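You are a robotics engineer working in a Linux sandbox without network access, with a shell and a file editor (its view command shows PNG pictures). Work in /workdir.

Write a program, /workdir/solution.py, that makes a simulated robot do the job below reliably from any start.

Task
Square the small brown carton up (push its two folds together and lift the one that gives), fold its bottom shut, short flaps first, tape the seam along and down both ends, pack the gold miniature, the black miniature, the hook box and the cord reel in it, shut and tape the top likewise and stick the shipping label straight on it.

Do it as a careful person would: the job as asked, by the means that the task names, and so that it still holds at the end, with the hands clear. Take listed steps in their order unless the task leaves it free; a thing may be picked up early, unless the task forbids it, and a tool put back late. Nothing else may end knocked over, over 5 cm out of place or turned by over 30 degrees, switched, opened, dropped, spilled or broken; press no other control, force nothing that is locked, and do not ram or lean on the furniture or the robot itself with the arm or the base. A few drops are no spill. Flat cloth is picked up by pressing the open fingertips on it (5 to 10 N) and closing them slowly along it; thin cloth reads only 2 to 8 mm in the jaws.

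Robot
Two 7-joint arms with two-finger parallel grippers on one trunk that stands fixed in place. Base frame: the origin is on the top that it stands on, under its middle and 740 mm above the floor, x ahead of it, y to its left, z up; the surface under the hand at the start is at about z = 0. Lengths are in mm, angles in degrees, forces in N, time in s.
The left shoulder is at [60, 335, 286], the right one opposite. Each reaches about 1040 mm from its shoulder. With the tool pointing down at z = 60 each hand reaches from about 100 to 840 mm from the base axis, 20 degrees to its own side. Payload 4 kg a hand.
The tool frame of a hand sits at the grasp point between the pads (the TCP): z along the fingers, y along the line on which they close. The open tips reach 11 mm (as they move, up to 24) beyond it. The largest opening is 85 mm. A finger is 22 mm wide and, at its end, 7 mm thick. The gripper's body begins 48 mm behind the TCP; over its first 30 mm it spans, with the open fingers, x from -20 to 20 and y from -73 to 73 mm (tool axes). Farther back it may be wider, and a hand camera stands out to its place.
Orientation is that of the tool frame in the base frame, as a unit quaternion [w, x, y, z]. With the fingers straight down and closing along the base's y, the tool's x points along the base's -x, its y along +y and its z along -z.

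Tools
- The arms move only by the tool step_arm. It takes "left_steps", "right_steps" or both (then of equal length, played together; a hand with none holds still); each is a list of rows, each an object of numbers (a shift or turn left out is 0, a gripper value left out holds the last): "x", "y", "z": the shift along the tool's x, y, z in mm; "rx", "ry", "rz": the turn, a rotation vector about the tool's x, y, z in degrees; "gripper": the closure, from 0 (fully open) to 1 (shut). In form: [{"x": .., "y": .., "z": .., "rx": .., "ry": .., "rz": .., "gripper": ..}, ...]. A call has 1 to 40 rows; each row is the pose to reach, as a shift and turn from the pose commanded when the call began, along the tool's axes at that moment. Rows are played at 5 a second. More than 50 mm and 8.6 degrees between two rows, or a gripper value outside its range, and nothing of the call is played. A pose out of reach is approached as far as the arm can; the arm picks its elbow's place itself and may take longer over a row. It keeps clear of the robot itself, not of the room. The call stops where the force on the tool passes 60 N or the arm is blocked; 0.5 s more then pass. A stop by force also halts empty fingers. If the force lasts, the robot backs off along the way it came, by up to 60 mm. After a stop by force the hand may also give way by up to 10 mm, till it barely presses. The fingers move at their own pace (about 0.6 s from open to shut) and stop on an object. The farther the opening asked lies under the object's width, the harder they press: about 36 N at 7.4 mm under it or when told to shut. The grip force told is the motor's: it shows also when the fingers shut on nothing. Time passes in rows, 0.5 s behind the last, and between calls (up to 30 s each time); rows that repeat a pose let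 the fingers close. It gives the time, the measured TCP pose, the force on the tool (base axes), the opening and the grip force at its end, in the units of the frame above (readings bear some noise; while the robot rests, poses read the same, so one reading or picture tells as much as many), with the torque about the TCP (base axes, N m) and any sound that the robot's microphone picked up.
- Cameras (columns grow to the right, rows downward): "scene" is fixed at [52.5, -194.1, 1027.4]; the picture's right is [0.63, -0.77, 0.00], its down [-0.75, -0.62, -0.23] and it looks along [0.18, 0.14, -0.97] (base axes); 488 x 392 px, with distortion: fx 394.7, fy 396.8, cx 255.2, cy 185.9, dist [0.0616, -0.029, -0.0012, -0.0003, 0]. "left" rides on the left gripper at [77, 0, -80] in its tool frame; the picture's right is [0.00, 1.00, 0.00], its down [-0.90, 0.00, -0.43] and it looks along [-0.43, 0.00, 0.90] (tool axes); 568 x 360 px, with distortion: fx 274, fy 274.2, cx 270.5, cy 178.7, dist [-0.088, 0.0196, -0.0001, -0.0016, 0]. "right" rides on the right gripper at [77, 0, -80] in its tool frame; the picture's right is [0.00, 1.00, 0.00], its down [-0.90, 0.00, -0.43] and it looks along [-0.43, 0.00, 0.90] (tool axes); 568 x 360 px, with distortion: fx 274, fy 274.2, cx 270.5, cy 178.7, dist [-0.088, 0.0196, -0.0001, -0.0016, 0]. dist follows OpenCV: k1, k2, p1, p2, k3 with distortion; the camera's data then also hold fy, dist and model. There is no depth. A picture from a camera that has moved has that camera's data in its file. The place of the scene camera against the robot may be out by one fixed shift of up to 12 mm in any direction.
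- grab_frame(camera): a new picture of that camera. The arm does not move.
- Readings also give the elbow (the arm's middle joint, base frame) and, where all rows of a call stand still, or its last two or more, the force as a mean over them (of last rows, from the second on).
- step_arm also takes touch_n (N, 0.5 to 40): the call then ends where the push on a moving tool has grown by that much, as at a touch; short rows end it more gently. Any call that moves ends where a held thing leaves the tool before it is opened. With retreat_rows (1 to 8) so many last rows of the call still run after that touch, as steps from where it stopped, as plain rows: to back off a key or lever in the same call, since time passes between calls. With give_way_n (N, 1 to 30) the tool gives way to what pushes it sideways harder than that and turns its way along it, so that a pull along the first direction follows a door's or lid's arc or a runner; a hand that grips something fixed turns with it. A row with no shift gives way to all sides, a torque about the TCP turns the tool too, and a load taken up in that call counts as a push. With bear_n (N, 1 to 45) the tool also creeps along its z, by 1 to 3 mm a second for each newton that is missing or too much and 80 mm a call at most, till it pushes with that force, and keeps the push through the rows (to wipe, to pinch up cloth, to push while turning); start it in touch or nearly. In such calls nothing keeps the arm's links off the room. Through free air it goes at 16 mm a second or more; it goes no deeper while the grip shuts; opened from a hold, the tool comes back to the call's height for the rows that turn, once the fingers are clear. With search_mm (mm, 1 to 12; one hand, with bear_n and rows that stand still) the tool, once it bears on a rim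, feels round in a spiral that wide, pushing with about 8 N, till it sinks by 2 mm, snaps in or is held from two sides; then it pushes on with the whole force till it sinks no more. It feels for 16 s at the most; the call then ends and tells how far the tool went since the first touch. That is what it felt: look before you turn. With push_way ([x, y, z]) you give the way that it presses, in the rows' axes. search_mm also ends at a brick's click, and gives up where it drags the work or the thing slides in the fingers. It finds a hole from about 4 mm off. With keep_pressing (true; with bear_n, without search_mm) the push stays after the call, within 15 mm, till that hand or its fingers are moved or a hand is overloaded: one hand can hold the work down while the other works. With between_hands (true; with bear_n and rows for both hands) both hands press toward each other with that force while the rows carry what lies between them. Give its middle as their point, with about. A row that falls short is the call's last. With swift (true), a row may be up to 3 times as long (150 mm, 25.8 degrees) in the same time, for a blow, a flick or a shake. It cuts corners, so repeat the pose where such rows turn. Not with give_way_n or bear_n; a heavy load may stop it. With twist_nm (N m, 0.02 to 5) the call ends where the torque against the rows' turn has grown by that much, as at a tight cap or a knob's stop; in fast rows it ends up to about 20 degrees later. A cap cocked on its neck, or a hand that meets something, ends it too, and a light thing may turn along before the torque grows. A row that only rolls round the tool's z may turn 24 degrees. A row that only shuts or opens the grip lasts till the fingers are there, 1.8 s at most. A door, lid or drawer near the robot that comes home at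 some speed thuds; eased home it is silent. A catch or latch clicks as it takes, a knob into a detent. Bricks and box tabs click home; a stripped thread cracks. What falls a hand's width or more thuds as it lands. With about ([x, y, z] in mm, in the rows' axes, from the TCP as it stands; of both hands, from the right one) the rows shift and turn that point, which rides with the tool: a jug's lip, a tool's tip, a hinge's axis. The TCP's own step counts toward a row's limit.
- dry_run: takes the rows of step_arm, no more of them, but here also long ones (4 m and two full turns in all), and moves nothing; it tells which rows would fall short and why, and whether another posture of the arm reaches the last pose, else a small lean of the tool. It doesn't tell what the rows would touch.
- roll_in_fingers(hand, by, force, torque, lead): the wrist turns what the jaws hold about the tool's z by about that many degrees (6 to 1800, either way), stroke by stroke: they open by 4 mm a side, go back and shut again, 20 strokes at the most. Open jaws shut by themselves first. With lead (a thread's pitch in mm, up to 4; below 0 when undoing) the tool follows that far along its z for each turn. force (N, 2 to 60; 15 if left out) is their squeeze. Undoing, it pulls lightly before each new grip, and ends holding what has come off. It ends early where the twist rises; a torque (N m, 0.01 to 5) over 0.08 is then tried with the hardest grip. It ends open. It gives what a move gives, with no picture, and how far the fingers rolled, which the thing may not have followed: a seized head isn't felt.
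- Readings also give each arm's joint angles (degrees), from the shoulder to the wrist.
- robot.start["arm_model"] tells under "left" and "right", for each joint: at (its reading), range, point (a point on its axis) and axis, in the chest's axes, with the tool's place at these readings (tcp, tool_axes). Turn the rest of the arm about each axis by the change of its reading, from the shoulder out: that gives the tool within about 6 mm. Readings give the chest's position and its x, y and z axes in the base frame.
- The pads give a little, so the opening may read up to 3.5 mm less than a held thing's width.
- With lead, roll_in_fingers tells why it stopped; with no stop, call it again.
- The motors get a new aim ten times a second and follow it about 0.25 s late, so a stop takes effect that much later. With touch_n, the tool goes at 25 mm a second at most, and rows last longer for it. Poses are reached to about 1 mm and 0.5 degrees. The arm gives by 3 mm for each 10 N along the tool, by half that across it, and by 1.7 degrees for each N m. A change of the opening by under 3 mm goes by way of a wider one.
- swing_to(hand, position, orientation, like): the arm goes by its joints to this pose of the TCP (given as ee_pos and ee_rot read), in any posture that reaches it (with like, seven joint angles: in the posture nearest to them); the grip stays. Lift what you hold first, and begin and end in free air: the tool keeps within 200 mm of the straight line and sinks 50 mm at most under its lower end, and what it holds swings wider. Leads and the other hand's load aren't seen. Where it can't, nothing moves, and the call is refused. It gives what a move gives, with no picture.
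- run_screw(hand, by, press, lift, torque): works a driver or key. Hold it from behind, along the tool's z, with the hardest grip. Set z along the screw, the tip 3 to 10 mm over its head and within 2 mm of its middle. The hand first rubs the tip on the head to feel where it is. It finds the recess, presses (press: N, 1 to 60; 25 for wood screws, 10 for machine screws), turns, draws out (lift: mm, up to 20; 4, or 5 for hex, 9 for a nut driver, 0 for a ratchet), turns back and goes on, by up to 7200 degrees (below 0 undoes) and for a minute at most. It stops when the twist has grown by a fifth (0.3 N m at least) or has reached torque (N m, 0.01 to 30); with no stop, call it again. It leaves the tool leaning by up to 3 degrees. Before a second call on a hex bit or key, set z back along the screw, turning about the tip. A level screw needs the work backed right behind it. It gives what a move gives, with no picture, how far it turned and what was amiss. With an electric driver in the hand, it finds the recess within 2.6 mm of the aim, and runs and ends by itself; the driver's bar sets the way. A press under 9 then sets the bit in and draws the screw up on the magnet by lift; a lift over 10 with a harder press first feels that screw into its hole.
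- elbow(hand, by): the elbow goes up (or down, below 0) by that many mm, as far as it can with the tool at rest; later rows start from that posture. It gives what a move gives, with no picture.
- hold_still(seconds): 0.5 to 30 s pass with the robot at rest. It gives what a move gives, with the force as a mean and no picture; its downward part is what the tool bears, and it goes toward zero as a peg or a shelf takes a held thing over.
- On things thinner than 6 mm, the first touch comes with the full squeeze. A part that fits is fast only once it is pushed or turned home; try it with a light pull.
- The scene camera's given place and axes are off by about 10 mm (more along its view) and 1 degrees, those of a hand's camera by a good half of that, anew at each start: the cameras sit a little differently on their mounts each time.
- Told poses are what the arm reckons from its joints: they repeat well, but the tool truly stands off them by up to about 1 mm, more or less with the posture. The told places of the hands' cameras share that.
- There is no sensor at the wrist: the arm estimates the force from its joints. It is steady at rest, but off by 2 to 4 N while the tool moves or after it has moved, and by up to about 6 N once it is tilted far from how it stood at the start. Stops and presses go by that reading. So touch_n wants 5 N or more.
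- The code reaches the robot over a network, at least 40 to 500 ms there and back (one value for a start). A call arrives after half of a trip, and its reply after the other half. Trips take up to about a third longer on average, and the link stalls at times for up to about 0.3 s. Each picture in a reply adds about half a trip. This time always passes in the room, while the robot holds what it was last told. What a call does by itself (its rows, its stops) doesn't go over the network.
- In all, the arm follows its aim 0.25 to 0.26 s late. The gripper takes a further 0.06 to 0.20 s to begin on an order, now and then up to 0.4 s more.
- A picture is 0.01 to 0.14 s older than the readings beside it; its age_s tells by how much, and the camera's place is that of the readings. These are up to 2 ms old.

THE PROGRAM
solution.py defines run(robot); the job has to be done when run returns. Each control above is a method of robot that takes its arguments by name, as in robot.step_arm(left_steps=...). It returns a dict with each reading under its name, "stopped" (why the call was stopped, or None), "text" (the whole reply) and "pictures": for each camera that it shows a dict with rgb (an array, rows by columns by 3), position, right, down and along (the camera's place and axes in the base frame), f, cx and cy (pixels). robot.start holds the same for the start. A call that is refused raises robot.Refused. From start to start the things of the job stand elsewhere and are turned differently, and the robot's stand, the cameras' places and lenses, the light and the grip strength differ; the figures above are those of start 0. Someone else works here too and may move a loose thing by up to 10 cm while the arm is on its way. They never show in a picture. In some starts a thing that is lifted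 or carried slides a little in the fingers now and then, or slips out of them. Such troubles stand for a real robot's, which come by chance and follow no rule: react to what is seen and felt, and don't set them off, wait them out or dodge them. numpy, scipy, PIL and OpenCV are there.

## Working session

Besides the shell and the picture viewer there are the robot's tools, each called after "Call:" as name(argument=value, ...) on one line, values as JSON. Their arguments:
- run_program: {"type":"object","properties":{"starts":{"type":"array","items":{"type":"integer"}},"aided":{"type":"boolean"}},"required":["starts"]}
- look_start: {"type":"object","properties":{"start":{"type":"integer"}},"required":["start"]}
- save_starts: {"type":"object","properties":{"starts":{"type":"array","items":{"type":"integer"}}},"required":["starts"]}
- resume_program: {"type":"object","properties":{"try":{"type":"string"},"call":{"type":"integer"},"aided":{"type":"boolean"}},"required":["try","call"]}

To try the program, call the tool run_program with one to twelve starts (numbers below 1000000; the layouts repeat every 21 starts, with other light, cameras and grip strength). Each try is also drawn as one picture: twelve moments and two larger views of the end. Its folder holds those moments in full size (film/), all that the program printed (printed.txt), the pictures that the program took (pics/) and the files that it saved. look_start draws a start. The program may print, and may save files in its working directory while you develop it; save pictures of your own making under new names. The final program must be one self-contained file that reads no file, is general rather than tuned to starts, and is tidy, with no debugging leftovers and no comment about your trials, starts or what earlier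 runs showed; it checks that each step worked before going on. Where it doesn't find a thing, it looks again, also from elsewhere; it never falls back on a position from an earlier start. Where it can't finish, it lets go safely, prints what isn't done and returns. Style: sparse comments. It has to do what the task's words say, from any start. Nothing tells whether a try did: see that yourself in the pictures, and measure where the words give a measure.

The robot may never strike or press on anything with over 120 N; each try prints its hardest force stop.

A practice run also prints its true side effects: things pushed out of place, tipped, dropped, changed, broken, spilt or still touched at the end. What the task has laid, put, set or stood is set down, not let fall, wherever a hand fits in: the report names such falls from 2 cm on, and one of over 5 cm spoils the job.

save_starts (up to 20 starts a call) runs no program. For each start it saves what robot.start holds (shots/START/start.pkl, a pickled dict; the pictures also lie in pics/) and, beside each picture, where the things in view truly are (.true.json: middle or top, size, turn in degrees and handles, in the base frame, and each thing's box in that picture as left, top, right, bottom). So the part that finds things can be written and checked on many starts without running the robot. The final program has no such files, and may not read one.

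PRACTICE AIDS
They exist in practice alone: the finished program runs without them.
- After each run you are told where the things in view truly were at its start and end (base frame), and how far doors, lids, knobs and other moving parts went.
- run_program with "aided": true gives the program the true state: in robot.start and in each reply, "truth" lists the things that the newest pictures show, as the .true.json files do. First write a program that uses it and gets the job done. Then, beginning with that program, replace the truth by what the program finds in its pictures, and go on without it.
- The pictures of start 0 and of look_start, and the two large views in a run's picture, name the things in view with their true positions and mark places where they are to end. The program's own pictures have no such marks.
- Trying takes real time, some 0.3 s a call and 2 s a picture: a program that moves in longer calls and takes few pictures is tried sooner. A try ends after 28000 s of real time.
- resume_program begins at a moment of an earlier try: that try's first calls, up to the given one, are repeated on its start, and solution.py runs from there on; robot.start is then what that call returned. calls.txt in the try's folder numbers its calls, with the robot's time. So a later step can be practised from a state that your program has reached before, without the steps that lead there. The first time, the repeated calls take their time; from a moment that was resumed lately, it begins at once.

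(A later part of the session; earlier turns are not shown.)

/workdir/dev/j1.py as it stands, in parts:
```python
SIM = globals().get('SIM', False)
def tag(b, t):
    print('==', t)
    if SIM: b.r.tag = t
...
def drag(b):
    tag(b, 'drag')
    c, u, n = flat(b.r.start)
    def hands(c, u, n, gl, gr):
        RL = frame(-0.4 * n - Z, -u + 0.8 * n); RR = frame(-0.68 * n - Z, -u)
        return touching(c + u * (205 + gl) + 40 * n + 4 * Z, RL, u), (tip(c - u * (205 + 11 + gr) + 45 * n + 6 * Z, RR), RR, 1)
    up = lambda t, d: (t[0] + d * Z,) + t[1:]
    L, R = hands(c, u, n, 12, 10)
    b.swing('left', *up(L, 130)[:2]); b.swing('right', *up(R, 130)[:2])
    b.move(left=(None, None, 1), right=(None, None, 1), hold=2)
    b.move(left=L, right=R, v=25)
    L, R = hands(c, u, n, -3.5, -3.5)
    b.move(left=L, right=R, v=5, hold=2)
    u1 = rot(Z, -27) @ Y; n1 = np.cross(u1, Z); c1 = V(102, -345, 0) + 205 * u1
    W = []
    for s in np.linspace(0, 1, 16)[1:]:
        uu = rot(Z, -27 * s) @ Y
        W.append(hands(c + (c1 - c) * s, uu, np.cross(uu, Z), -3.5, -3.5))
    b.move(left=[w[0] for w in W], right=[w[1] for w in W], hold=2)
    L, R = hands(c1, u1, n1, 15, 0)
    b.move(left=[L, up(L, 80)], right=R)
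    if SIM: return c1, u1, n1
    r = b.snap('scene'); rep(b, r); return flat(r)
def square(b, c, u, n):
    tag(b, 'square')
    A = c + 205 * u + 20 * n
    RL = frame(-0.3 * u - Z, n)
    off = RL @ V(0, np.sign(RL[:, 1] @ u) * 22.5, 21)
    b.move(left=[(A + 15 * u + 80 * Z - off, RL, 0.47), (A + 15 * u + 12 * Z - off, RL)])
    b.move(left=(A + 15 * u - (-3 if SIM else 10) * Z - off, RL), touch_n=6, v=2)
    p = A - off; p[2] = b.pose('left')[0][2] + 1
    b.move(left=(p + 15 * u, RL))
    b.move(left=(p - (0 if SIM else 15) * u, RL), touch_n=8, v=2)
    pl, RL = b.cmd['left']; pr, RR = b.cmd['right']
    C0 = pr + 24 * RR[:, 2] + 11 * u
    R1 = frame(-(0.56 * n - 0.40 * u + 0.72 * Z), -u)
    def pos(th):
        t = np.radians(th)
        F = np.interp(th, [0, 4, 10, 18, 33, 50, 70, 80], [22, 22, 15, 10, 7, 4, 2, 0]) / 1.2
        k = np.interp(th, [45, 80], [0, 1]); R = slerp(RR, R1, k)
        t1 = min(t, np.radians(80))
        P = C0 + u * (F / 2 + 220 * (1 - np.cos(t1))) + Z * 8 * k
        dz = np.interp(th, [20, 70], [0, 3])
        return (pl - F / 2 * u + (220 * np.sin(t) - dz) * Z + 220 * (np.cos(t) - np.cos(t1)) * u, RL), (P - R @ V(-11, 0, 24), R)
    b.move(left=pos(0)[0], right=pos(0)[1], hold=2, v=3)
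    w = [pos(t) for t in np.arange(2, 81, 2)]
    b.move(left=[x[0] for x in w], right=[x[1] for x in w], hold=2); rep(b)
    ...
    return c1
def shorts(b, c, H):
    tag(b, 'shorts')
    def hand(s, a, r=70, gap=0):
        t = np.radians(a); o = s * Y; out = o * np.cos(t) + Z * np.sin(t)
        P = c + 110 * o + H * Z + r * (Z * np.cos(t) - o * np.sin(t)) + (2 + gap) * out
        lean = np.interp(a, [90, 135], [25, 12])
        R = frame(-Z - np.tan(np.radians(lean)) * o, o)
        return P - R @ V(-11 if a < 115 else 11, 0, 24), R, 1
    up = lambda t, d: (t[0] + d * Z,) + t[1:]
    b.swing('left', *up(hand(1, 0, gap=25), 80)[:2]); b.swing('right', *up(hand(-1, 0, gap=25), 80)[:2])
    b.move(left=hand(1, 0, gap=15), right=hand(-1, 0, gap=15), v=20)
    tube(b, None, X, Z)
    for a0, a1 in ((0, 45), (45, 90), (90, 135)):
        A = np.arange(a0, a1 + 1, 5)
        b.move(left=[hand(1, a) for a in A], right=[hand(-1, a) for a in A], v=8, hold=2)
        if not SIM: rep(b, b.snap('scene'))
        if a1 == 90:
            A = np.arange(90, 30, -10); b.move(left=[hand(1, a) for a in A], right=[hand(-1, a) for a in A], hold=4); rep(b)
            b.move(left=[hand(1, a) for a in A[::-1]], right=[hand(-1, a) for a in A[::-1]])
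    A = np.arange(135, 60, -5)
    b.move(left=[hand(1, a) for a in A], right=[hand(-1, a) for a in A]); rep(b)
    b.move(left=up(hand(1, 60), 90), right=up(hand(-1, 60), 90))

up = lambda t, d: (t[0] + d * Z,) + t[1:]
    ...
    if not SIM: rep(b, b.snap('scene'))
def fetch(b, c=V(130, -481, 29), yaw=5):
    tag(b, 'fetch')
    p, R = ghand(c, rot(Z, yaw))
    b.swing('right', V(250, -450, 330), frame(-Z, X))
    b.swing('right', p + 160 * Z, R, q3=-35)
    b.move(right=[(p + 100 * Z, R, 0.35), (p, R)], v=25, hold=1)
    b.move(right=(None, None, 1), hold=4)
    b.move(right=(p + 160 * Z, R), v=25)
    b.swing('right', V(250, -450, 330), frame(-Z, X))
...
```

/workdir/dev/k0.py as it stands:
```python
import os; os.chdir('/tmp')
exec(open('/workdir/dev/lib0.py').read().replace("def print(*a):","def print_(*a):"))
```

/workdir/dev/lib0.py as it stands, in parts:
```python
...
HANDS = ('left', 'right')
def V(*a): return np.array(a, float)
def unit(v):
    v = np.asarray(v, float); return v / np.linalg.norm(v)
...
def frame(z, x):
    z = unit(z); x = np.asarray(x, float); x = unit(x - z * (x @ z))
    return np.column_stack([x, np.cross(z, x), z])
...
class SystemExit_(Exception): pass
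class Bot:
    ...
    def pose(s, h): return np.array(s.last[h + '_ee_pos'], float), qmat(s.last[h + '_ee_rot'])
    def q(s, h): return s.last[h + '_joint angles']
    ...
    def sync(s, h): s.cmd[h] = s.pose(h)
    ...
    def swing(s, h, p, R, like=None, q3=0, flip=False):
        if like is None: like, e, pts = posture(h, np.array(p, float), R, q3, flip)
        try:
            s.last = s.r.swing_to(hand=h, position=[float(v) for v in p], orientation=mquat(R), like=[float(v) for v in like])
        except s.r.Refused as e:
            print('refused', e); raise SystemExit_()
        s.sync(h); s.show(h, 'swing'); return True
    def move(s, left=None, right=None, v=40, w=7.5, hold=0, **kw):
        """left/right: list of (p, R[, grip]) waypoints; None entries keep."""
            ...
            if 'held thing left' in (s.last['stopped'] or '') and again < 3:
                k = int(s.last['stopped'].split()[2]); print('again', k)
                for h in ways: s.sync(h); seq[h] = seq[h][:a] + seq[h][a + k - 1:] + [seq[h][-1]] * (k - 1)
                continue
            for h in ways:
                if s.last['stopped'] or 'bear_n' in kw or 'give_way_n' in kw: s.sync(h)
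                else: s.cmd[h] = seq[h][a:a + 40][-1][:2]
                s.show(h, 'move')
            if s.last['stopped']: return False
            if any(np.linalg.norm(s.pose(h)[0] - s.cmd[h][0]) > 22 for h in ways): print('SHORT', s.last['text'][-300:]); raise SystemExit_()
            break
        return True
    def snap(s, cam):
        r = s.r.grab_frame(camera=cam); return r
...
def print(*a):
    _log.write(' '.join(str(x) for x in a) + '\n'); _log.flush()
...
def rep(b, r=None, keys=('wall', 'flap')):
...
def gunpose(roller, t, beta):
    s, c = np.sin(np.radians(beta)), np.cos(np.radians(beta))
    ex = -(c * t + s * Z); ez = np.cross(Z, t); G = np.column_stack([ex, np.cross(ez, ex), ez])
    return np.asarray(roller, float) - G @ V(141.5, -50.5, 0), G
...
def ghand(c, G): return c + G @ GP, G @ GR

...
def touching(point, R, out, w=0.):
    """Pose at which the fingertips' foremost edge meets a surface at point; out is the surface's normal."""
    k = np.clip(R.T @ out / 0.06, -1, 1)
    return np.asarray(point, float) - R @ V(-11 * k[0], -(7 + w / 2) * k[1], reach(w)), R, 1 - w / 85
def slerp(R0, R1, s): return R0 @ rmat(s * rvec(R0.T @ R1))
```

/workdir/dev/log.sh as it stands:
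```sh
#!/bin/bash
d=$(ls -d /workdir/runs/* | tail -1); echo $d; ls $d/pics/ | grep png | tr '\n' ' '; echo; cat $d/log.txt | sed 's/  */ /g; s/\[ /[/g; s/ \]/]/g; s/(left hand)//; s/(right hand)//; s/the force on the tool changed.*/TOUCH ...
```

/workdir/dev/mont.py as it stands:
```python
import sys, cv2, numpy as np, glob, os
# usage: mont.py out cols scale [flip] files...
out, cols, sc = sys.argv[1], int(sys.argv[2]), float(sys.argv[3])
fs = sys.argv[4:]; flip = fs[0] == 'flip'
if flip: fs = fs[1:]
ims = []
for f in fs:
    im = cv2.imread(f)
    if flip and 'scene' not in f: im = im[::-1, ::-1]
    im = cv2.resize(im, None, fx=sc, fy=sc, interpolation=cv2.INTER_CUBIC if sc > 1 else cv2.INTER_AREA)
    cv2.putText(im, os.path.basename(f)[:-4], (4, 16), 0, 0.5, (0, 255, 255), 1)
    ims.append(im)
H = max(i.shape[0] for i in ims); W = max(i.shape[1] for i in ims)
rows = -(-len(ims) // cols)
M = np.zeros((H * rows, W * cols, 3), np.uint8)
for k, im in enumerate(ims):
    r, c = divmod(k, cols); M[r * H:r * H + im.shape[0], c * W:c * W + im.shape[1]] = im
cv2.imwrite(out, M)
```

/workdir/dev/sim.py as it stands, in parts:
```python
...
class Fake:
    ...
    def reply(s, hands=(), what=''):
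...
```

```bash
cd /workdir; dev/log.sh 150 | sed 's/ q \[[^]]*\]//'
```

```text
/workdir/runs/021_start8
072_scene.png 078_scene.png 082_scene.png 085_scene.png 
== longs
 153.4 swing r p [384.4 -182.5 355.2] d [0. 0. 0.] F [-0.6 0.7 -0.4] w 0.0 
 157.2 swing l p [97.5 -171.8 353.6] d [0. 0. 0.] F [-0.7 -0.5 1.] w 0.0 
 158.7 move l p [108.4 -172. 273.4] d [0.4 -0.1 -0.1] F [-1.9 -0.4 2.3] w 0.0 
 158.7 move r p [375.2 -183.9 274.8] d [0.7 -0.9 -0.5] F [-1. -0.3 0.2] w 0.0 
 160.5 move l p [130.2 -171.9 273.1] d [-4. 0. 0.2] F [-7.4 -0.5 1.5] w 0.0 
 160.5 move r p [351.8 -183.3 275.2] d [3.4 -0.3 0.5] F [6.1 0.3 -0.9] w 0.0 
 T bB=7 body [341.0, -105.0, 147.0] yaw 87.0 tilt 90 fB=7 in [244.0, -100.0, 191.0] 87.0 lB=72 rB=72
 162.2 move l p [128.9 -173.6 273.5] d [-16.1 -1.7 3.2] F [-24.2 1.9 5.6] w 0.0 
 162.2 move r p [349.1 -184.5 275.4] d [11.6 -1.5 3.3] F [22.5 -0.1 3.7] w 0.0 
 T bB=7 bT=2 body [339.0, -106.0, 147.0] yaw 87.0 tilt 90 fB=7 in [242.0, -101.0, 192.0] 87.0 lB=72 rB=72
 165.0 move l p [144. -181.8 272.9] d [0. 0. 0.] F [-4.5 -0.8 3.2] w 0.0 in row 9 : the arm was blocked; the commanded pose 
 165.0 move r p [366. -178.2 258.8] d [0. 0. 0.] F [2.2 0.8 1.4] w 0.0 in row 9 : the arm was blocked; the commanded pose 
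 T bB=7 body [350.0, -105.0, 147.0] yaw 90.0 tilt 90 fB=6 in [253.0, -105.0, 191.0] 90.0 lB=72 rB=72
 167.5 move l p [151.3 -188.3 273.] d [0. 0. 0.] F [-4.6 -0.7 2.1] w 0.0 in row 10 : the arm was blocked; the commanded pos 
 167.5 move r p [374.6 -173.4 250.5] d [0. 0. 0.] F [3.1 1. -0.8] w 0.0 in row 10 : the arm was blocked; the commanded pos 
 T body [357.0, -107.0, 150.0] yaw 91.0 tilt 91 fB=5 in [260.0, -109.0, 193.0] 91.0 lB=72 rB=72
 171.5 move l p [194. -178.5 243.1] d [0. 0. 0.] F [-4.4 1.6 3.6] w 46.2 in row 17 : the arm was blocked; the commanded pos 
 T bT=-6 body [417.0, -95.0, 146.0] yaw 89.0 tilt 90 fB=5 fT=6 in [320.0, -93.0, 191.0] 89.0 lB=72 rB=73
 173.2 move r p [469.2 -229.8 403.8] d [24.6 3.6 3.3] F [-0.3 0.7 -0.1] w 0.0 
SHORT ght_grip_force: 18.9
right_joint angles: [9.2, 30.0, 0.4, 51.9, -7.1, 117.3, -12.0]
right_elbow: [269.0, -302.0, 650.0]
right joints allow a turn about the tool's z of: [160.0, -200.0]
chest position: [-0.1, -0.0, 285.9]
chest axes: [[1.0, 0.0, 0.0], [0.0, 1.0, 0.0], [0.0, 0.0, 1.0]]
stops so far: 3
ABORT
```

```bash
cd /workdir; grep -n "" runs/020_start8/calls.txt | sed -n '33,40p'; python3 - <<'EOF'
s=open('dev/lib0.py').read()
s=s.replace("            if s.last['stopped']: return False","            if s.last['stopped'] and 'touch_n' not in kw: raise SystemExit_()\n            if s.last['stopped']: return False")
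open('dev/lib0.py','w').write(s)
s=open('dev/j1.py').read()
a=s.index('def shorts'); e=s.index('def fetch')
s=s[:a]+'''up = lambda t, d: (t[0] + d * Z,) + t[1:]
def onflap(hinge, o, a, R, r=64, gap=0, w=0):
    t = np.radians(a); out = o * np.cos(t) + Z * np.sin(t)
    return touching(hinge + r * (Z * np.cos(t) - o * np.sin(t)) + (2 + gap) * out, R, out, w)
def lean(o, deg, x=None): return frame(-Z - np.tan(np.radians(deg)) * o, o if x is None else x)
def fold(b, c, H):
    tag(b, 'shorts')
    S = lambda s, a, **k: onflap(c + s * 110 * Y + (H - 4) * Z, s * Y, a, lean(s * Y, 28), **k)
    b.swing('left', *up(S(1, 0, gap=25), 80)[:2]); b.swing('right', *up(S(-1, 0, gap=25), 80)[:2])
    b.move(left=S(1, 0, gap=15), right=S(-1, 0, gap=15), v=20)
    A = np.arange(0, 96, 5)
    b.move(left=[S(1, a) for a in A], right=[S(-1, a) for a in A], v=8, hold=2); rep(b)
    A = np.arange(90, 30, -10)
    b.move(left=[S(1, a) for a in A] + [up(S(1, 40), 80)], right=[S(-1, a) for a in A] + [S(-1, 35, r=40)]); rep(b)
    RS = lean(-X, 10, X); P = c - 25 * X + H * Z
    T = lambda y, z: touching(P + y * Y + z * Z, RS, Z, 85)
    b.swing('left', *T(25, 130)[:2])
    b.move(right=[onflap(c - 110 * Y + (H - 4) * Z + 15 * X, -Y, a, lean(-Y, np.interp(a, [40, 80], [28, 42])), r=36) for a in np.arange(40, 91, 10)], left=T(25, 70), hold=1); rep(b)
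    b.move(left=[T(25, 35), T(0, 12), T(0, -8)], v=10, hold=2); rep(b)
    p, R = b.cmd['right']
    b.move(right=[(p + V(0, -40, 50), R), (p + V(30, -70, 150), R)]); rep(b)
    tag(b, 'longs'); yh = -80
    RL = frame(-V(-0.4, 0.4, 0.82), Z); RR = lean(X, 35)
    F = lambda a, **k: onflap(c + 95 * X - 60 * Y + H * Z, X, a, RR, r=58, **k)
    N = lambda a, **k: onflap(c - 95 * X + yh * Y + H * Z, -X, a, RL, **k)
    b.swing('right', *up(F(0, gap=25), 70)[:2])
    b.move(right=F(0, gap=15), v=20)
    for a0, a1 in ((0, 20), (20, 45), (45, 90)):
        b.move(right=[F(a) for a in np.arange(a0, a1 + 1, 5)], v=8, hold=2); rep(b)
    b.move(right=F(90, gap=-4), left=T(0, -8), hold=1); rep(b)
    b.move(left=[T(0, 20), T(20, 130)], v=25); rep(b)
    b.move(left=[up(N(0, gap=25), 70), N(0, gap=15)], v=25)
    for a0, a1 in ((0, 20), (20, 45), (45, 90)):
        b.move(left=[N(a) for a in np.arange(a0, a1 + 1, 5)], v=8, hold=2); rep(b)
    d = unit(V(1, 1, 0)); P = c + (yh + 31) * Y + (H + 2) * Z
    W = [touching(P - d * (85 - w) / 2 + 4 * Z, RL, Z, w) for w in (15, 30, 45, 60, 72, 85)]
    b.move(left=W + [touching(P - 4 * Z, RL, Z, 85)], v=6, hold=2); rep(b)
    p = b.cmd['right'][0]; b.move(right=[(p + V(25, 0, 30), RR), (p + V(50, -80, 130), RR)]); rep(b)
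    if not SIM: rep(b, b.snap('scene')); b.snap('left')
'''+s[e:]
a=s.index('def job')
s=s[:a]+'''def setq(b, l, r):
    if SIM: b.r.q['left'] = V(*l); b.r.q['right'] = V(*r); b.last = b.r.reply(); b.r.cmd = {h: b.pose(h) for h in HANDS}; b.sync('left'); b.sync('right')
def job(robot, b):
    c = V(240, -100, 0)
    setq(b, [51,28,-11,63,5,90,29], [42,-9,-22,107,-4,82,27])
    fold(b, c, 196)
    fetch(b)
    g = lambda a, z, be: ghand(*gunpose(c - Y * a + (198 + z) * Z, -Y, be))
    b.move(right=[(V(335, -300, 400), None), (V(335, 20, 400), None)])
    b.swing('right', *g(-170, 10, 80), q3=-45)
    if not SIM: rep(b, b.snap('scene'))
'''
open('dev/j1.py','w').write(s)
EOF
cat dev/lib0.py dev/j1.py > solution.py; python3 dev/sim.py solution.py 8 | head -24
```

```text
33:33 95.9 s step_arm
34:34 97.9 s step_arm
35:35 101.6 s step_arm
36:36 103.2 s step_arm
37:37 104.4 s step_arm
38:38 112.6 s swing_to
39:39 118.2 s swing_to
40:40 119.8 s step_arm
   8.2 shorts swing l[35,-12,0,115,-26,62,-116]
  13.8 shorts swing r[-23,-16,0,118,-26,89,-65]
  15.5 shorts  l[36,-6,0,127,-31,46,-108] r[-22,-11,-2,131,-28,73,-59]
  21.2 shorts  l[44,10,-10,123,-33,28,-117] r[-12,-6,-21,139,-41,50,-71]
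  23.5 shorts  l[40,-5,-6,112,-24,54,-125] r[-19,-10,-9,136,-33,64,-62]
  26.9 shorts swing l[75,15,0,84,10,79,-76]
  29.2 shorts  l[75,17,0,92,10,68,-78] r[-21,3,-4,142,-47,60,-39]
  32.3 shorts  l[76,25,0,97,11,57,-82] arms finger/finger=11
  34.0 shorts  r[-27,-5,3,115,-35,94,-55]
  37.4 longs swing r[19,32,0,68,-11,113,-20]
  38.9 longs  r[19,33,0,79,-11,101,-18]
  41.2 longs  r[20,29,-1,87,-11,98,-19]
  43.5 longs  r[20,27,-1,92,-12,94,-19]
  47.0 longs  r[22,26,-2,101,-12,86,-19] arms camera/knuckle=-7
  48.1 longs  l[76,25,0,97,11,57,-82] r[22,26,-2,101,-12,85,-19] arms camera/knuckle=-4
  50.2 longs  l[75,16,0,83,10,79,-77] arms camera/knuckle=4
  52.9 longs  l[95,16,-8,105,44,48,-85] l.wrist/mast=9
  55.2 longs  l[90,15,-7,107,43,44,-80] l.wrist/mast=15
  57.7 longs  l[87,17,-6,107,44,40,-77]
  61.2 longs  l[85,20,-3,110,48,32,-80]
  65.1 longs  l[81,19,0,115,51,25,-79] arms finger/finger=0 arms finger/knuckle=12
  66.8 longs  r[12,21,2,82,-7,111,-11]
  70.0 fetch swing r[-33,-12,0,112,0,79,33]
  77.6 fetch swing r[-164,22,-35,133,-22,62,148]
```

```bash
cd /workdir; sed -i 's/c + 95 \* X - 60 \* Y + H \* Z, X, a, RR, r=58/c + 95 * X - 78 * Y + H * Z, X, a, RR, r=50/; s/RR = lean(X, 35)/RR = lean(X, 38)/' dev/j1.py; cat dev/lib0.py dev/j1.py > solution.py; python3 dev/sim.py solution.py 8 | sed -n '13,22p' | cut -c1-150
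```

```text
  43.4 longs  r[18,30,-1,91,-11,95,-16]
  46.9 longs  r[19,28,-1,99,-12,89,-16] arms camera/knuckle=13
  48.0 longs  l[76,25,0,97,11,57,-82] r[19,28,-1,99,-12,88,-16] arms camera/knuckle=15
  50.1 longs  l[75,16,0,83,10,79,-77]
  52.8 longs  l[95,16,-8,105,44,48,-85] l.wrist/mast=9
  55.1 longs  l[90,15,-7,107,43,44,-80] l.wrist/mast=15
  57.6 longs  l[87,17,-6,107,44,40,-77]
  61.1 longs  l[85,20,-3,110,48,32,-80]
  65.0 longs  l[81,19,0,115,51,25,-79] arms finger/finger=16
  66.7 longs  r[10,24,2,80,-6,114,-8]
```

Call:
resume_program(try="020_start8", call=37, aided=true)

```text
start 8: the program ran to its end; ended at 198 s after 33 calls; force stops 0; side effects: parcel back top is still touched; parcel gun is still touched; parcel front bottom is still touched; picture: runs/022_start8/film.png
truly, at the start (base frame, mm): gold miniature middle [143.0, 219.0, 51.0], turned 89.0 degrees; small brown carton inside top [70.0, -71.0, 99.0], turned -90.0 degrees; black miniature middle [208.0, 217.0, 51.0], turned 89.0 degrees; hook box middle [356.0, 213.0, 24.0], turned 89.0 degrees; cord reel middle [277.0, 215.0, 30.0], turned 89.0 degrees; shipping label middle [339.0, -346.0, 75.0], turned -90.0 degrees; carton leaflet middle [540.0, -166.0, 133.0], turned -90.0 degrees; label feeder middle [365.0, -346.0, 38.0], turned -90.0 degrees; small brown carton front top flap middle [214.0, -71.0, 2.0], turned to 0.0 degrees (shut 90.0, open 0.0); small brown carton left top flap middle [210.0, -56.0, 9.0], turned to 0.0 degrees (shut 90.0, open 0.0); small brown carton back top flap middle [214.0, -261.0, 12.0], turned to 0.0 degrees (shut 90.0, open 0.0); order board middle [253.0, 216.0, 6.0], turned 89.0 degrees; blue team shirt middle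 [654.0, 221.0, 31.0], its own corners (two of the hem, then the upper outer ends) [[686.0, 232.0, 9.0], [660.0, 239.0, 1.0], [596.0, 307.0, 1.0], [681.0, 121.0, 2.0]], the middle of its top edge [610.0, 204.0, 2.0], 21% lying open; small brown carton left wall middle [115.0, -56.0, 9.0], turned to 2.0 degrees (shut 90.0, open 0.0); small brown carton back wall middle [115.0, -261.0, 12.0], turned to 178.0 degrees (shut 90.0, open 0.0)
truly, at the end (base frame, mm): small brown carton middle [235.0, 30.0, 171.0], turned 114.0 degrees; gold miniature middle [143.0, 219.0, 51.0], turned 89.0 degrees; small brown carton inside top [141.0, -11.0, 202.0], turned 114.0 degrees; black miniature middle [208.0, 217.0, 51.0], turned 89.0 degrees; cord reel middle [277.0, 215.0, 30.0], turned 89.0 degrees; shipping label middle [339.0, -346.0, 75.0], turned -90.0 degrees; red tape gun middle [242.0, 95.0, 358.0], turned 84.0 degrees; small brown carton left wall middle [191.0, -109.0, 158.0], turned to 88.8 degrees (shut 90.0, open 0.0); small brown carton left bottom flap middle [167.0, -79.0, 235.0], turned to 50.3 degrees (shut 90.0, open 0.0); small brown carton front bottom flap middle [222.0, 25.0, 269.0], turned to 0.1 degrees (shut 90.0, open 0.0); small brown carton left top flap middle [203.0, -104.0, 64.0], turned to 0.1 degrees (shut 90.0, open 0.0); small brown carton right bottom flap middle [105.0, 58.0, 236.0], turned to 48.5 degrees (shut 90.0, open 0.0); small brown carton back wall middle [57.0, -43.0, 145.0], turned to 91.2 degrees (shut 90.0, open 0.0); small brown carton back bottom flap middle [44.0, -49.0, 242.0], turned to -1.3 degrees (shut 90.0, open 0.0); label feeder middle [365.0, -346.0, 38.0], turned -90.0 degrees; carton leaflet middle [540.0,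 -166.0, 133.0], turned -90.0 degrees
truly, parts that move: small brown carton front top flap turns from 90 (shut) to 0 (open) degrees: 0 at the start, -8.6 to 1.2 on the way, 1.2 at the end; small brown carton left top flap turns from 90 (shut) to 0 (open) degrees: 0 at the start, 0 to 0.1 on the way, 0.1 at the end; small brown carton back top flap turns from 90 (shut) to 0 (open) degrees: 0 at the start, 0 to 13.9 on the way, 2.8 at the end; small brown carton left wall turns from 90 (shut) to 0 (open) degrees: 2 at the start, 2 to 127.1 on the way, 88.8 at the end; small brown carton back wall turns from 90 (shut) to 0 (open) degrees: 178 at the start, 52.9 to 178 on the way, 91.2 at the end; small brown carton left bottom flap turns from 90 (shut) to 0 (open) degrees: 0 at the start, 0 to 94.6 on the way, 50.3 at the end; small brown carton front bottom flap turns from 90 (shut) to 0 (open) degrees: 0 at the start, -5.2 to 13.3 on the way, 0.1 at the end; small brown carton back bottom flap turns from 90 (shut) to 0 (open) degrees: 0 at the start, -1.7 to 0.6 on the way, -1.3 at the end
```

```bash
cd /workdir; dev/log.sh 150 | sed 's/ q \[[^]]*\]//; s/ p \[[^]]*\]//; s/body.*tilt 90//'
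```

```text
/workdir/runs/022_start8
082_scene.png 083_left.png 094_scene.png 
== shorts
 112.3 swing l d [0. 0. 0.] F [-0.9 -1.4 2.2] w 42.9 
 117.7 swing r d [0. 0. 0.] F [0.5 -0.1 0.7] w 42.9 
 119.2 move l d [-0.5 0.6 0.3] F [-0.8 -2.1 2.8] w 0.0 
 119.2 move r d [-0.3 -0. -0.3] F [0. -0.3 0.9] w 0.0 
 124.8 move l d [0.4 -0.4 1.4] F [-0.5 0.1 4.5] w 0.0 
 124.8 move r d [0.8 0.4 1.1] F [-0.7 -1.2 3.4] w 0.0 
 T bW=92 in [240.0, -102.0, 191.0] 89.0 lB=95 lW=88
 127.1 move l d [-0.4 0. -0.1] F [-0.2 -1.4 1.3] w 0.0 
 127.1 move r d [-0.6 0.3 -0.3] F [-1.3 -1.1 1.1] w 0.0 
 T bW=92 in [240.0, -102.0, 191.0] 89.0 lB=48 lW=88
 130.3 swing l d [0. 0. 0.] F [0.7 1.1 1.6] w 0.0 
 132.5 move l d [-0.5 -0.5 0.6] F [0. -0.3 0.7] w 85.1 
 132.5 move r d [1.9 -0.9 7.] F [-0.1 -3.4 22.1] w 0.0 
 T bW=94 fB=-5 in [239.0, -84.0, 191.0] 87.0 lB=68 lW=86
 135.5 move l d [0.5 -3.8 6.8] F [1.3 -2.1 11.7] w 87.7 
 T bB=-2 bW=92 fB=-2 in [240.0, -80.0, 191.0] 86.0 lB=85 lW=88
 137.1 move r d [-0.1 -0.5 -0.4] F [-1.4 -1.2 0.4] w 0.0 
 T bW=92 in [240.0, -80.0, 191.0] 86.0 lB=87 lW=88
== longs
 139.9 swing r d [0. 0. 0.] F [-1.1 0. -0.3] w 0.0 
 141.2 move r d [0.1 -0.6 0.3] F [-0.7 0.6 0.4] w 0.0 
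 143.5 move r d [1.6 0. 1.5] F [3.3 0.5 2.8] w 0.0 
 T bT=3 bW=92 fB=8 in [237.0, -79.0, 191.0] 86.0 lB=89 lW=88
 145.7 move r d [3.2 -0.1 3.3] F [5.8 0.9 6.6] w 0.0 
 T bT=8 bW=91 fB=13 fT=-6 in [226.0, -76.0, 191.0] 84.0 lB=89 lW=89
 149.1 move r d [3.7 -1.3 3.] F [5.1 -2.1 4.9] w 0.0 
 T bT=13 bW=88 fB=8 fT=-8 in [203.0, -63.0, 189.0] 75.0 lB=87 lW=92
 150.0 move l d [-2.7 -1.8 3.3] F [-5. -1.5 6.1] w 87.0 
 150.0 move r d [3.5 -1. 3.] F [5.5 -1.8 5.4] w 0.0 
 T bT=14 bW=88 fB=6 fT=-9 in [202.0, -62.0, 189.0] 75.0 lB=87 lW=92
 152.0 move l d [-0.9 -0.3 0.9] F [1.2 -0.3 -0.1] w 85.1 
 T bT=2 bW=91 fB=2 fT=-2 in [201.0, -58.0, 191.0] 73.0 lB=51 lW=89
 154.5 move l d [-0.4 -0.6 -0.] F [-0.2 1. 1.4] w 0.0 
 156.7 move l d [-0.2 0. 0.3] F [-3.2 -2.6 2.3] w 0.0 
 T bT=2 bW=91 fB=2 fT=-2 in [201.0, -58.0, 191.0] 73.0 lB=51 lW=89
 159.1 move l d [-0.4 0.1 -0.1] F [-2. 1. 2.3] w 0.0 
 T bT=2 bW=91 fB=2 fT=-2 in [201.0, -58.0, 191.0] 73.0 lB=51 lW=89
 162.4 move l d [-0.3 -0.5 0.3] F [-2.9 -2.2 0.9] w 0.0 
 T bT=2 bW=91 fB=2 fT=-2 in [201.0, -58.0, 191.0] 73.0 lB=51 lW=89
 166.2 move l d [0.9 -0.8 4.3] F [-1.8 -1.4 9.3] w 86.6 
 T bW=93 in [227.0, -11.0, 191.0] 81.0 lB=57 lW=87
 167.8 move r d [0.1 0.3 0.8] F [-2.2 1. -1.6] w 0.0 
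 T bW=93 in [227.0, -11.0, 191.0] 81.0 lB=57 lW=87
 T bW=93  lB=57 lW=87 rB=49
== fetch
 170.8 swing r d [0. 0. 0.] F [1.2 0.5 -0.2] w 0.0 
 177.5 swing r d [0. 0. 0.] F [1.3 -0.2 -0.2] w 0.0 
 179.6 move r d [1.4 0.1 -0.2] F [0.7 0.5 0.6] w 55.5 
 181.6 move r d [1.4 0.2 -0.1] F [0.6 -1.3 0.4] w 22.6 
 183.6 move r d [0.6 0.3 0.] F [0.4 -0.3 -3.2] w 21.8 
 191.6 swing r d [0. 0. 0.] F [-0.4 0. -4.5] w 21.8 
 195.5 move r d [3.5 -1. -1.2] F [0.5 2.1 -3.9] w 21.8 
 198.1 swing r d [0. 0. 0.] F [-0.4 1. -4.5] w 21.8 
 T bW=91 body [235.0, 30.0, 171.0] yaw 114.0 tilt 98 in [141.0, -11.0, 202.0] 114.0 lB=50 lW=89 rB=48
```

```bash
cd /workdir; python3 - <<'EOF'
s=open('dev/lib0.py').read()
s=s.replace("def slerp","""def rolling(point, R, out, w=0.):
    k = np.clip(R.T @ out / 0.06, -1, 1); off = R @ V(-11 * k[0], -(7 + w / 2) * k[1], 0); t = off - out * (off @ out)
    return touching(np.asarray(point, float) + t * np.linalg.norm(off) / max(np.linalg.norm(t), 1e-6), R, out, w)
def slerp""")
open('dev/lib0.py','w').write(s)
s=open('dev/j1.py').read()
s=s.replace("return touching(hinge + r *","return rolling(hinge + r *").replace("r=64, gap=0","r=62, gap=0").replace("r=36","r=42").replace("r=40)]","r=42)]").replace("X, a, RR, r=50","X, a, RR, r=58")
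s=s.replace("b.move(right=[F(a) for a in np.arange(a0, a1 + 1, 5)], v=8, hold=2); rep(b)","b.move(right=[F(a) for a in np.arange(a0, a1 + 1, 5)], v=8, hold=2)\n        if not SIM: rep(b, b.snap('scene'))")
s=s.replace("    fetch(b)\n    g =","    return\n    fetch(b)\n    g =")
open('dev/j1.py','w').write(s)
EOF
cat dev/lib0.py dev/j1.py > solution.py; python3 dev/sim.py solution.py 8 | grep = | cut -c1-150
```

```text
  32.1 shorts  l[76,25,0,97,11,57,-82] arms finger/finger=15
  37.2 longs swing r[16,33,0,66,-11,117,-18] r.q6=17
  38.7 longs  r[16,34,0,77,-10,105,-16] r.q6=20
  46.4 longs  r[19,28,-1,99,-12,89,-16] arms camera/knuckle=15
  47.5 longs  l[76,25,0,97,11,57,-82] r[19,29,-1,99,-12,89,-16] arms camera/knuckle=18
  52.3 longs  l[95,16,-9,104,43,49,-83] l.wrist/mast=12
  54.6 longs  l[90,15,-7,105,42,45,-78] l.wrist/mast=18
  64.1 longs  l[81,19,0,115,51,25,-79] arms finger/finger=18
```

Call:
resume_program(try="020_start8", call=37, aided=true)

```text
start 8: the program ran to its end; ended at 167 s after 27 calls; force stops 0; side effects: parcel back bottom is still touched; parcel front bottom is still touched; picture: runs/023_start8/film.png
truly, at the start (base frame, mm): gold miniature middle [143.0, 219.0, 51.0], turned 89.0 degrees; small brown carton inside top [70.0, -71.0, 99.0], turned -90.0 degrees; black miniature middle [208.0, 217.0, 51.0], turned 89.0 degrees; hook box middle [356.0, 213.0, 24.0], turned 89.0 degrees; cord reel middle [277.0, 215.0, 30.0], turned 89.0 degrees; shipping label middle [339.0, -346.0, 75.0], turned -90.0 degrees; carton leaflet middle [540.0, -166.0, 133.0], turned -90.0 degrees; label feeder middle [365.0, -346.0, 38.0], turned -90.0 degrees; small brown carton front top flap middle [214.0, -71.0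, 2.0], turned to 0.0 degrees (shut 90.0, open 0.0); small brown carton left top flap middle [210.0, -56.0, 9.0], turned to 0.0 degrees (shut 90.0, open 0.0); small brown carton back top flap middle [214.0, -261.0, 12.0], turned to 0.0 degrees (shut 90.0, open 0.0); order board middle [253.0, 216.0, 6.0], turned 89.0 degrees; blue team shirt middle [654.0, 221.0, 31.0], its own corners (two of the hem, then the upper outer ends) [[686.0, 232.0, 9.0], [660.0, 239.0, 1.0], [596.0, 307.0, 1.0], [681.0, 121.0, 2.0]], the middle of its top edge [610.0, 204.0, 2.0], 21% lying open; small brown carton left wall middle [115.0, -56.0, 9.0], turned to 2.0 degrees (shut 90.0, open 0.0); small brown carton back wall middle [115.0, -261.0, 12.0], turned to 178.0 degrees (shut 90.0, open 0.0)
truly, at the end (base frame, mm): small brown carton middle [336.0, -86.0, 146.0], turned 88.0 degrees; gold miniature middle [143.0, 219.0, 51.0], turned 89.0 degrees; small brown carton inside top [239.0, -83.0, 191.0], turned 88.0 degrees; black miniature middle [208.0, 217.0, 51.0], turned 89.0 degrees; cord reel middle [277.0, 215.0, 30.0], turned 89.0 degrees; shipping label middle [339.0, -346.0, 75.0], turned -90.0 degrees; small brown carton left bottom flap middle [238.0, -145.0, 193.0], turned to 89.8 degrees (shut 90.0, open 0.0); small brown carton left wall middle [236.0, -193.0, 146.0], turned to 88.9 degrees (shut 90.0, open 0.0); small brown carton front bottom flap middle [288.0, -85.0, 197.0], turned to 90.0 degrees (shut 90.0, open 0.0); small brown carton back bottom flap middle [191.0, -78.0, 197.0], turned to 90.0 degrees (shut 90.0, open 0.0); small brown carton right bottom flap middle [241.0, -18.0, 193.0], turned to 89.8 degrees (shut 90.0, open 0.0); small brown carton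 back wall middle [143.0, -77.0, 146.0], turned to 91.1 degrees (shut 90.0, open 0.0); small brown carton left top flap middle [236.0, -193.0, 52.0], turned to 0.1 degrees (shut 90.0, open 0.0); small brown carton back top flap middle [145.0, -77.0, 48.0], turned to 2.5 degrees (shut 90.0, open 0.0); small brown carton right top flap middle [243.0, 30.0, 52.0], turned to 0.5 degrees (shut 90.0, open 0.0); label feeder middle [365.0, -346.0, 38.0], turned -90.0 degrees
truly, parts that move: small brown carton front top flap turns from 90 (shut) to 0 (open) degrees: 0 at the start, 0 to 1.8 on the way, 1 at the end; small brown carton left top flap turns from 90 (shut) to 0 (open) degrees: 0 at the start, 0 to 0.1 on the way, 0.1 at the end; small brown carton back top flap turns from 90 (shut) to 0 (open) degrees: 0 at the start, 0 to 6 on the way, 2.5 at the end; small brown carton left wall turns from 90 (shut) to 0 (open) degrees: 2 at the start, 2 to 89.4 on the way, 88.9 at the end; small brown carton back wall turns from 90 (shut) to 0 (open) degrees: 178 at the start, 90.6 to 178 on the way, 91.1 at the end; small brown carton back bottom flap turns from 90 (shut) to 0 (open) degrees: 0.6 at the start, -1.5 to 90 on the way, 90 at the end; small brown carton front bottom flap turns from 90 (shut) to 0 (open) degrees: 0.9 at the start, -4.1 to 90.4 on the way, 90 at the end; small brown carton left bottom flap turns from 90 (shut) to 0 (open) degrees: 0.1 at the start, 0.1 to 93.6 on the way, 89.8 at the end
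```

```bash
cd /workdir; dev/log.sh 150 | sed 's/ q \[[^]]*\]//; s/ p \[[^]]*\]//; s/body.*tilt 90//' | grep -v swing
```

```text
/workdir/runs/023_start8
071_scene.png 073_scene.png 075_scene.png 086_scene.png 087_left.png 
== shorts
 119.3 move l d [-0.1 -0.6 0.1] F [-0.5 -2.3 2.8] w 0.0 
 119.3 move r d [-0.5 -0.2 -0.5] F [-0.2 -0.6 1.6] w 0.0 
 124.5 move l d [1. -1.9 3.1] F [-1. 1.2 6.3] w 0.0 
 124.5 move r d [-0.3 -0.1 1.9] F [-0.3 -1. 4.] w 0.0 
 T bW=92  in [240.0, -103.0, 191.0] 87.0 lB=94 lW=88 rB=92 rW=88
 126.8 move l d [0.1 0.4 0.4] F [-1.5 -0.8 2.3] w 0.0 
 126.8 move r d [-1. 0. -0.4] F [-0.3 -1. 1.] w 0.0 
 T bW=92  in [240.0, -103.0, 191.0] 87.0 lB=48 lW=88 rB=47 rW=88
 132.2 move l d [-0. 0.9 -0.4] F [0.6 -0.6 0.9] w 85.1 
 132.2 move r d [1.1 -1.6 6.3] F [0. -2.3 22.6] w 0.0 
 T bW=94  fB=-4 in [247.0, -88.0, 191.0] 91.0 lB=65 lW=86 rB=47 rW=86
 135.2 move l d [-0.1 0.8 2.9] F [2. 1.5 7.6] w 85.5 
 T bW=92  in [248.0, -85.0, 191.0] 89.0 lB=93 lW=88 rB=92 rW=88
 136.7 move r d [0.1 -0.2 0.2] F [-1. -1.9 0.9] w 0.0 
 T bW=92  in [248.0, -85.0, 191.0] 89.0 lB=93 lW=88 rB=92 rW=88
== longs
 141.0 move r d [0.3 0.5 -0.6] F [-1.3 -0.6 -0.4] w 0.0 
 143.2 move r d [1.7 0.1 0.8] F [3.6 -0.1 2.6] w 0.0 
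 T bT=6 bW=91  fB=14 in [237.0, -83.0, 191.0] 88.0 lB=93 lW=89 rB=92 rW=89
 145.4 move r d [1.3 0.5 1.7] F [2.3 1.1 5.] w 0.0 
 T bT=6 bW=91  fB=40 in [237.0, -83.0, 191.0] 88.0 lB=93 lW=89 rB=92 rW=89
 148.5 move r d [0.3 1. 2.2] F [0.4 2.6 6.8] w 0.0 
 T bT=5 bW=91  fB=87 in [238.0, -83.0, 191.0] 88.0 lB=93 lW=89 rB=92 rW=89
 149.6 move l d [-0.7 0.4 2.4] F [0.5 -0.2 6.4] w 85.8 
 149.6 move r d [0.3 1. 4.1] F [-1.2 1.4 10.9] w 0.0 
 T bT=5 bW=91  fB=90 in [238.0, -83.0, 191.0] 88.0 lB=93 lW=89 rB=92 rW=89
 151.6 move l d [-0.5 1. 0.1] F [0.4 0.7 -0.2] w 85.1 
 T bW=91  fB=90 in [238.0, -83.0, 191.0] 88.0 lB=90 lW=89 rB=90 rW=89
 154.1 move l d [-0.4 1.3 -0.3] F [-1.3 -1.7 1.3] w 0.0 
 156.3 move l d [-2.6 0.2 0.1] F [-7.1 -5. 1.5] w 0.0 
 T bB=19 bW=91  fB=90 fT=2 in [241.0, -83.0, 191.0] 88.0 lB=90 lW=89 rB=90 rW=89
 158.4 move l d [-2.4 -0.4 1.3] F [-4.7 -1.4 1.8] w 0.0 
 T bB=44 bW=91  fB=90 fT=2 in [241.0, -83.0, 191.0] 88.0 lB=90 lW=89 rB=90 rW=89
 161.4 move l d [-1. 0.1 2.5] F [-2.7 -1.8 6.5] w 0.0 
 T bB=88 bT=3 bW=91  fB=90 in [239.0, -83.0, 191.0] 88.0 lB=90 lW=89 rB=90
 165.4 move l d [-1.2 0.4 3.5] F [-2.3 -0.9 10.7] w 85.5 
 T bB=90 bW=91  fB=90 in [239.0, -83.0, 191.0] 88.0 lB=90 lW=89 rB=90 rW=89
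 167.0 move r d [-0.6 -0.4 -0.7] F [-2.4 -0.3 0.2] w 0.0 
 T bB=90 bW=91  fB=90 in [239.0, -83.0, 191.0] 88.0 lB=90 lW=89 rB=90 rW=89
 T bB=90 bW=91  fB=90 in [239.0, -83.0, 191.0] 88.0 lB=90 lW=89 rB=90 rW=89
```

```bash
cd /workdir; python3 dev/mont.py a.png 2 1 runs/023_start8/pics/086_scene.png runs/023_start8/pics/087_left.png; python3 - <<'EOF'
s=open('dev/j1.py').read()
a=s.index("    S = lambda s, a, **k"); e=s.index("    p, R = b.cmd['right']\n    b.move(right=[(p + V(0, -40, 50)")
s=s[:a]+'''    S = lambda s, a, **k: onflap(c + s * 110 * Y + 25 * X + (H - 3) * Z, s * Y, a, lean(s * Y, 33), r=58, **k)
    b.swing('left', *up(S(1, 0, gap=25), 80)[:2]); b.swing('right', *up(S(-1, 0, gap=25), 80)[:2])
    b.move(left=S(1, 0, gap=15), right=S(-1, 0, gap=15), v=20)
    A = np.arange(0, 96, 5)
    b.move(left=[S(1, a) for a in A], right=[S(-1, a) for a in A], v=8, hold=2); rep(b)
    b.move(left=[S(1, a) for a in np.arange(90, 30, -10)] + [up(S(1, 40), 80)]); rep(b)
    RS = lean(-X, 10, X); P = c - 25 * X + H * Z
    T = lambda y, z: touching(P + y * Y + z * Z, RS, Z, 85)
    b.swing('left', *T(30, 130)[:2])
    b.move(left=T(30, 60), hold=1); rep(b)
    b.move(left=[T(67.5 - 58 * np.sin(a), 58 * np.cos(a) - 2) for a in np.radians(np.arange(35, 101, 5))], v=10, hold=2); rep(b)
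'''+s[e:]
s=s.replace("b.move(right=F(90, gap=-4), left=T(0, -8), hold=1)","b.move(right=F(90, gap=-4), hold=1)").replace("[T(0, 20), T(20, 130)]","[T(10, 20), T(20, 130)]")
s=s[:s.index('def job')]
open('dev/j1.py','w').write(s)
EOF
cat dev/lib0.py dev/j1.py > solution.py; cat >> solution.py <<'EOF'
def job(robot, b):
    c = V(239, -83, 0)
    setq(b, [81,19,0,115,51,25,-79], [10,24,2,80,-6,114,-8])
    fetch(b)
    g = lambda a, z, be: ghand(*gunpose(c - Y * a + (199 + z) * Z, -Y, be))
    b.move(right=[(V(335, -300, 400), None), (V(335, 20, 400), None)])
    b.swing('right', *g(-170, 10, 80), q3=-45)
    b.move(right=g(-145, -50, 82), hold=2)
    if not SIM:
        r = b.snap('scene'); rep(b, r); print([t for t in r['truth'] if 'tape' in t['name']]); b.snap('left'); b.snap('right')
EOF
python3 dev/sim.py solution.py 8 | cut -c1-150
```

```text
   3.1 fetch swing r[-33,-12,0,112,0,79,33]
  10.7 fetch swing r[-164,22,-35,133,-22,62,148]
  13.0 fetch  r[-156,54,-26,138,-16,28,154] r.finger/red tape gun=-31
  14.7 fetch  r[-156,54,-26,138,-16,28,154] r.finger/red tape gun=-34
  16.8 fetch  r[-164,22,-35,133,-21,62,148] r.finger/red tape gun=-29
  24.4 fetch swing r[-33,-12,0,112,0,79,33]
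  27.7 fetch  r[24,24,-48,66,18,97,-67]
  30.4 fetch swing r[24,40,-45,58,-17,105,-63]
  31.9 fetch  r[21,41,-44,68,-15,98,-58]
```

View /workdir/a.png

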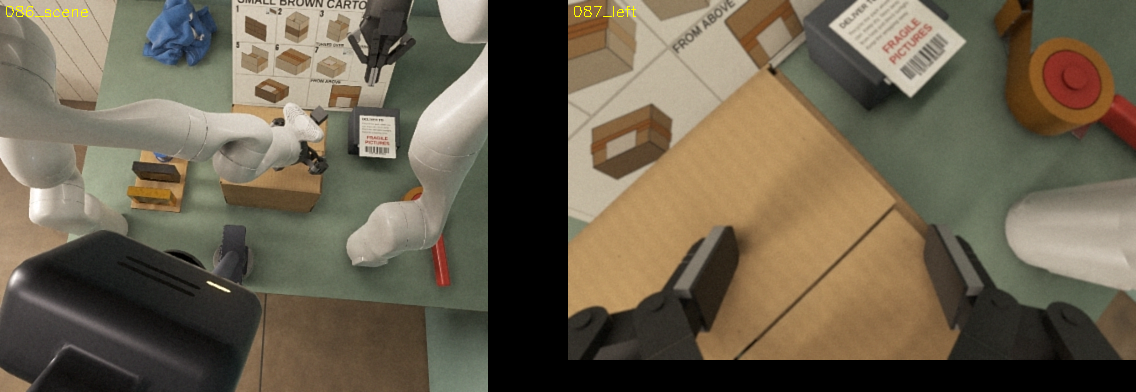

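Call:
resume_program(try="023_start8", call=64, aided=true)

```text
start 8: the program ran to its end; ended at 200 s after 12 calls; force stops 0; side effects: parcel back bottom is still touched; parcel front bottom is still touched; parcel gun is still touched; picture: runs/024_start8/film.png
truly, at the start (base frame, mm): gold miniature middle [143.0, 219.0, 51.0], turned 89.0 degrees; small brown carton inside top [70.0, -71.0, 99.0], turned -90.0 degrees; black miniature middle [208.0, 217.0, 51.0], turned 89.0 degrees; hook box middle [356.0, 213.0, 24.0], turned 89.0 degrees; cord reel middle [277.0, 215.0, 30.0], turned 89.0 degrees; shipping label middle [339.0, -346.0, 75.0], turned -90.0 degrees; carton leaflet middle [540.0, -166.0, 133.0], turned -90.0 degrees; label feeder middle [365.0, -346.0, 38.0], turned -90.0 degrees; small brown carton front top flap middle [214.0, -71.0, 2.0], turned to 0.0 degrees (shut 90.0, open 0.0); small brown carton left top flap middle [210.0, -56.0, 9.0], turned to 0.0 degrees (shut 90.0, open 0.0); small brown carton back top flap middle [214.0, -261.0, 12.0], turned to 0.0 degrees (shut 90.0, open 0.0); order board middle [253.0, 216.0, 6.0], turned 89.0 degrees; blue team shirt middle [654.0, 221.0, 31.0], its own corners (two of the hem, then the upper outer ends) [[686.0, 232.0, 9.0], [660.0, 239.0, 1.0], [596.0, 307.0, 1.0], [681.0, 121.0, 2.0]], the middle of its top edge [610.0, 204.0, 2.0], 21% lying open; small brown carton left wall middle [115.0, -56.0, 9.0], turned to 2.0 degrees (shut 90.0, open 0.0); small brown carton back wall middle [115.0, -261.0, 12.0], turned to 178.0 degrees (shut 90.0, open 0.0)
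truly, at the end (base frame, mm): small brown carton middle [336.0, -86.0, 146.0], turned 88.0 degrees; gold miniature middle [143.0, 219.0, 51.0], turned 89.0 degrees; small brown carton inside top [239.0, -83.0, 191.0], turned 88.0 degrees; black miniature middle [208.0, 217.0, 51.0], turned 89.0 degrees; cord reel middle [277.0, 215.0, 30.0], turned 89.0 degrees; shipping label middle [339.0, -346.0, 75.0], turned -90.0 degrees; small brown carton left bottom flap middle [238.0, -145.0, 193.0], turned to 89.8 degrees (shut 90.0, open 0.0); red tape gun middle [238.0, 92.0, 296.0], turned 90.0 degrees; small brown carton left wall middle [236.0, -193.0, 146.0], turned to 88.9 degrees (shut 90.0, open 0.0); small brown carton front bottom flap middle [288.0, -85.0, 197.0], turned to 90.0 degrees (shut 90.0, open 0.0); small brown carton back bottom flap middle [191.0, -78.0, 197.0], turned to 90.0 degrees (shut 90.0, open 0.0); small brown carton right bottom flap middle [240.0, -18.0, 193.0], turned to 89.8 degrees (shut 90.0, open 0.0); small brown carton back wall middle [143.0, -77.0, 146.0], turned to 91.1 degrees (shut 90.0, open 0.0); small brown carton right wall middle [243.0, 30.0, 146.0], turned to 88.9 degrees (shut 90.0, open 0.0); small brown carton back top flap middle [145.0, -77.0, 48.0], turned to 2.5 degrees (shut 90.0, open 0.0); small brown carton right top flap middle [243.0, 30.0, 52.0], turned to 0.5 degrees (shut 90.0, open 0.0)
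truly, parts that move: small brown carton front top flap turns from 90 (shut) to 0 (open) degrees: 0 at the start, 0 to 1.8 on the way, 1 at the end; small brown carton left top flap turns from 90 (shut) to 0 (open) degrees: 0 at the start, 0 to 0.1 on the way, 0.1 at the end; small brown carton back top flap turns from 90 (shut) to 0 (open) degrees: 0 at the start, 0 to 6 on the way, 2.5 at the end; small brown carton left wall turns from 90 (shut) to 0 (open) degrees: 2 at the start, 2 to 89.4 on the way, 88.9 at the end; small brown carton back wall turns from 90 (shut) to 0 (open) degrees: 178 at the start, 90.6 to 178 on the way, 91.1 at the end; small brown carton back bottom flap turns from 90 (shut) to 0 (open) degrees: 0.6 at the start, -1.5 to 90 on the way, 90 at the end; small brown carton front bottom flap turns from 90 (shut) to 0 (open) degrees: 0.9 at the start, -4.1 to 90.4 on the way, 90 at the end; small brown carton left bottom flap turns from 90 (shut) to 0 (open) degrees: 0.1 at the start, 0.1 to 93.6 on the way, 89.8 at the end
```

```bash
cd /workdir; dev/log.sh 250 | tail -5; tail -3 runs/024_start8/calls.txt
```

```text
 194.7 move r p [334.8 19.5 399.9] d [-0.2 -0.5 -0.1] F [0.2 0.8 -4.8] w 21.8 q [26 23 -44 66 16 96 -65] 
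 197.9 swing r p [238.9 86.6 405.7] d [0. 0. 0.] F [-2.1 0.4 -5.4] w 21.8 q [25 40 -43 57 -18 105 -62] 
 199.3 move r p [238.8 67.5 345.2] d [-0.2 -0.7 -0.1] F [-1.5 0.9 -3.7] w 21.8 q [22 40 -42 68 -16 98 -57] 
 T bB=90 bW=91 body [336.0, -86.0, 146.0] yaw 88.0 tilt 90 fB=90 in [239.0, -83.0, 191.0] 88.0 lB=90 lW=89 rB=90 rW=89
[{'name': 'red tape gun', 'centre': [238.0, 92.0, 296.0], 'size': [307.0, 125.0, 58.0], 'yaw': 90.0, 'tilt': 90, 'foot_top_z': [136.0, 457.0], 'handles': [[238.0, 62.0, 386.0]]}]
74 199.4 s grab_frame
75 199.5 s grab_frame
76 199.6 s grab_frame
```

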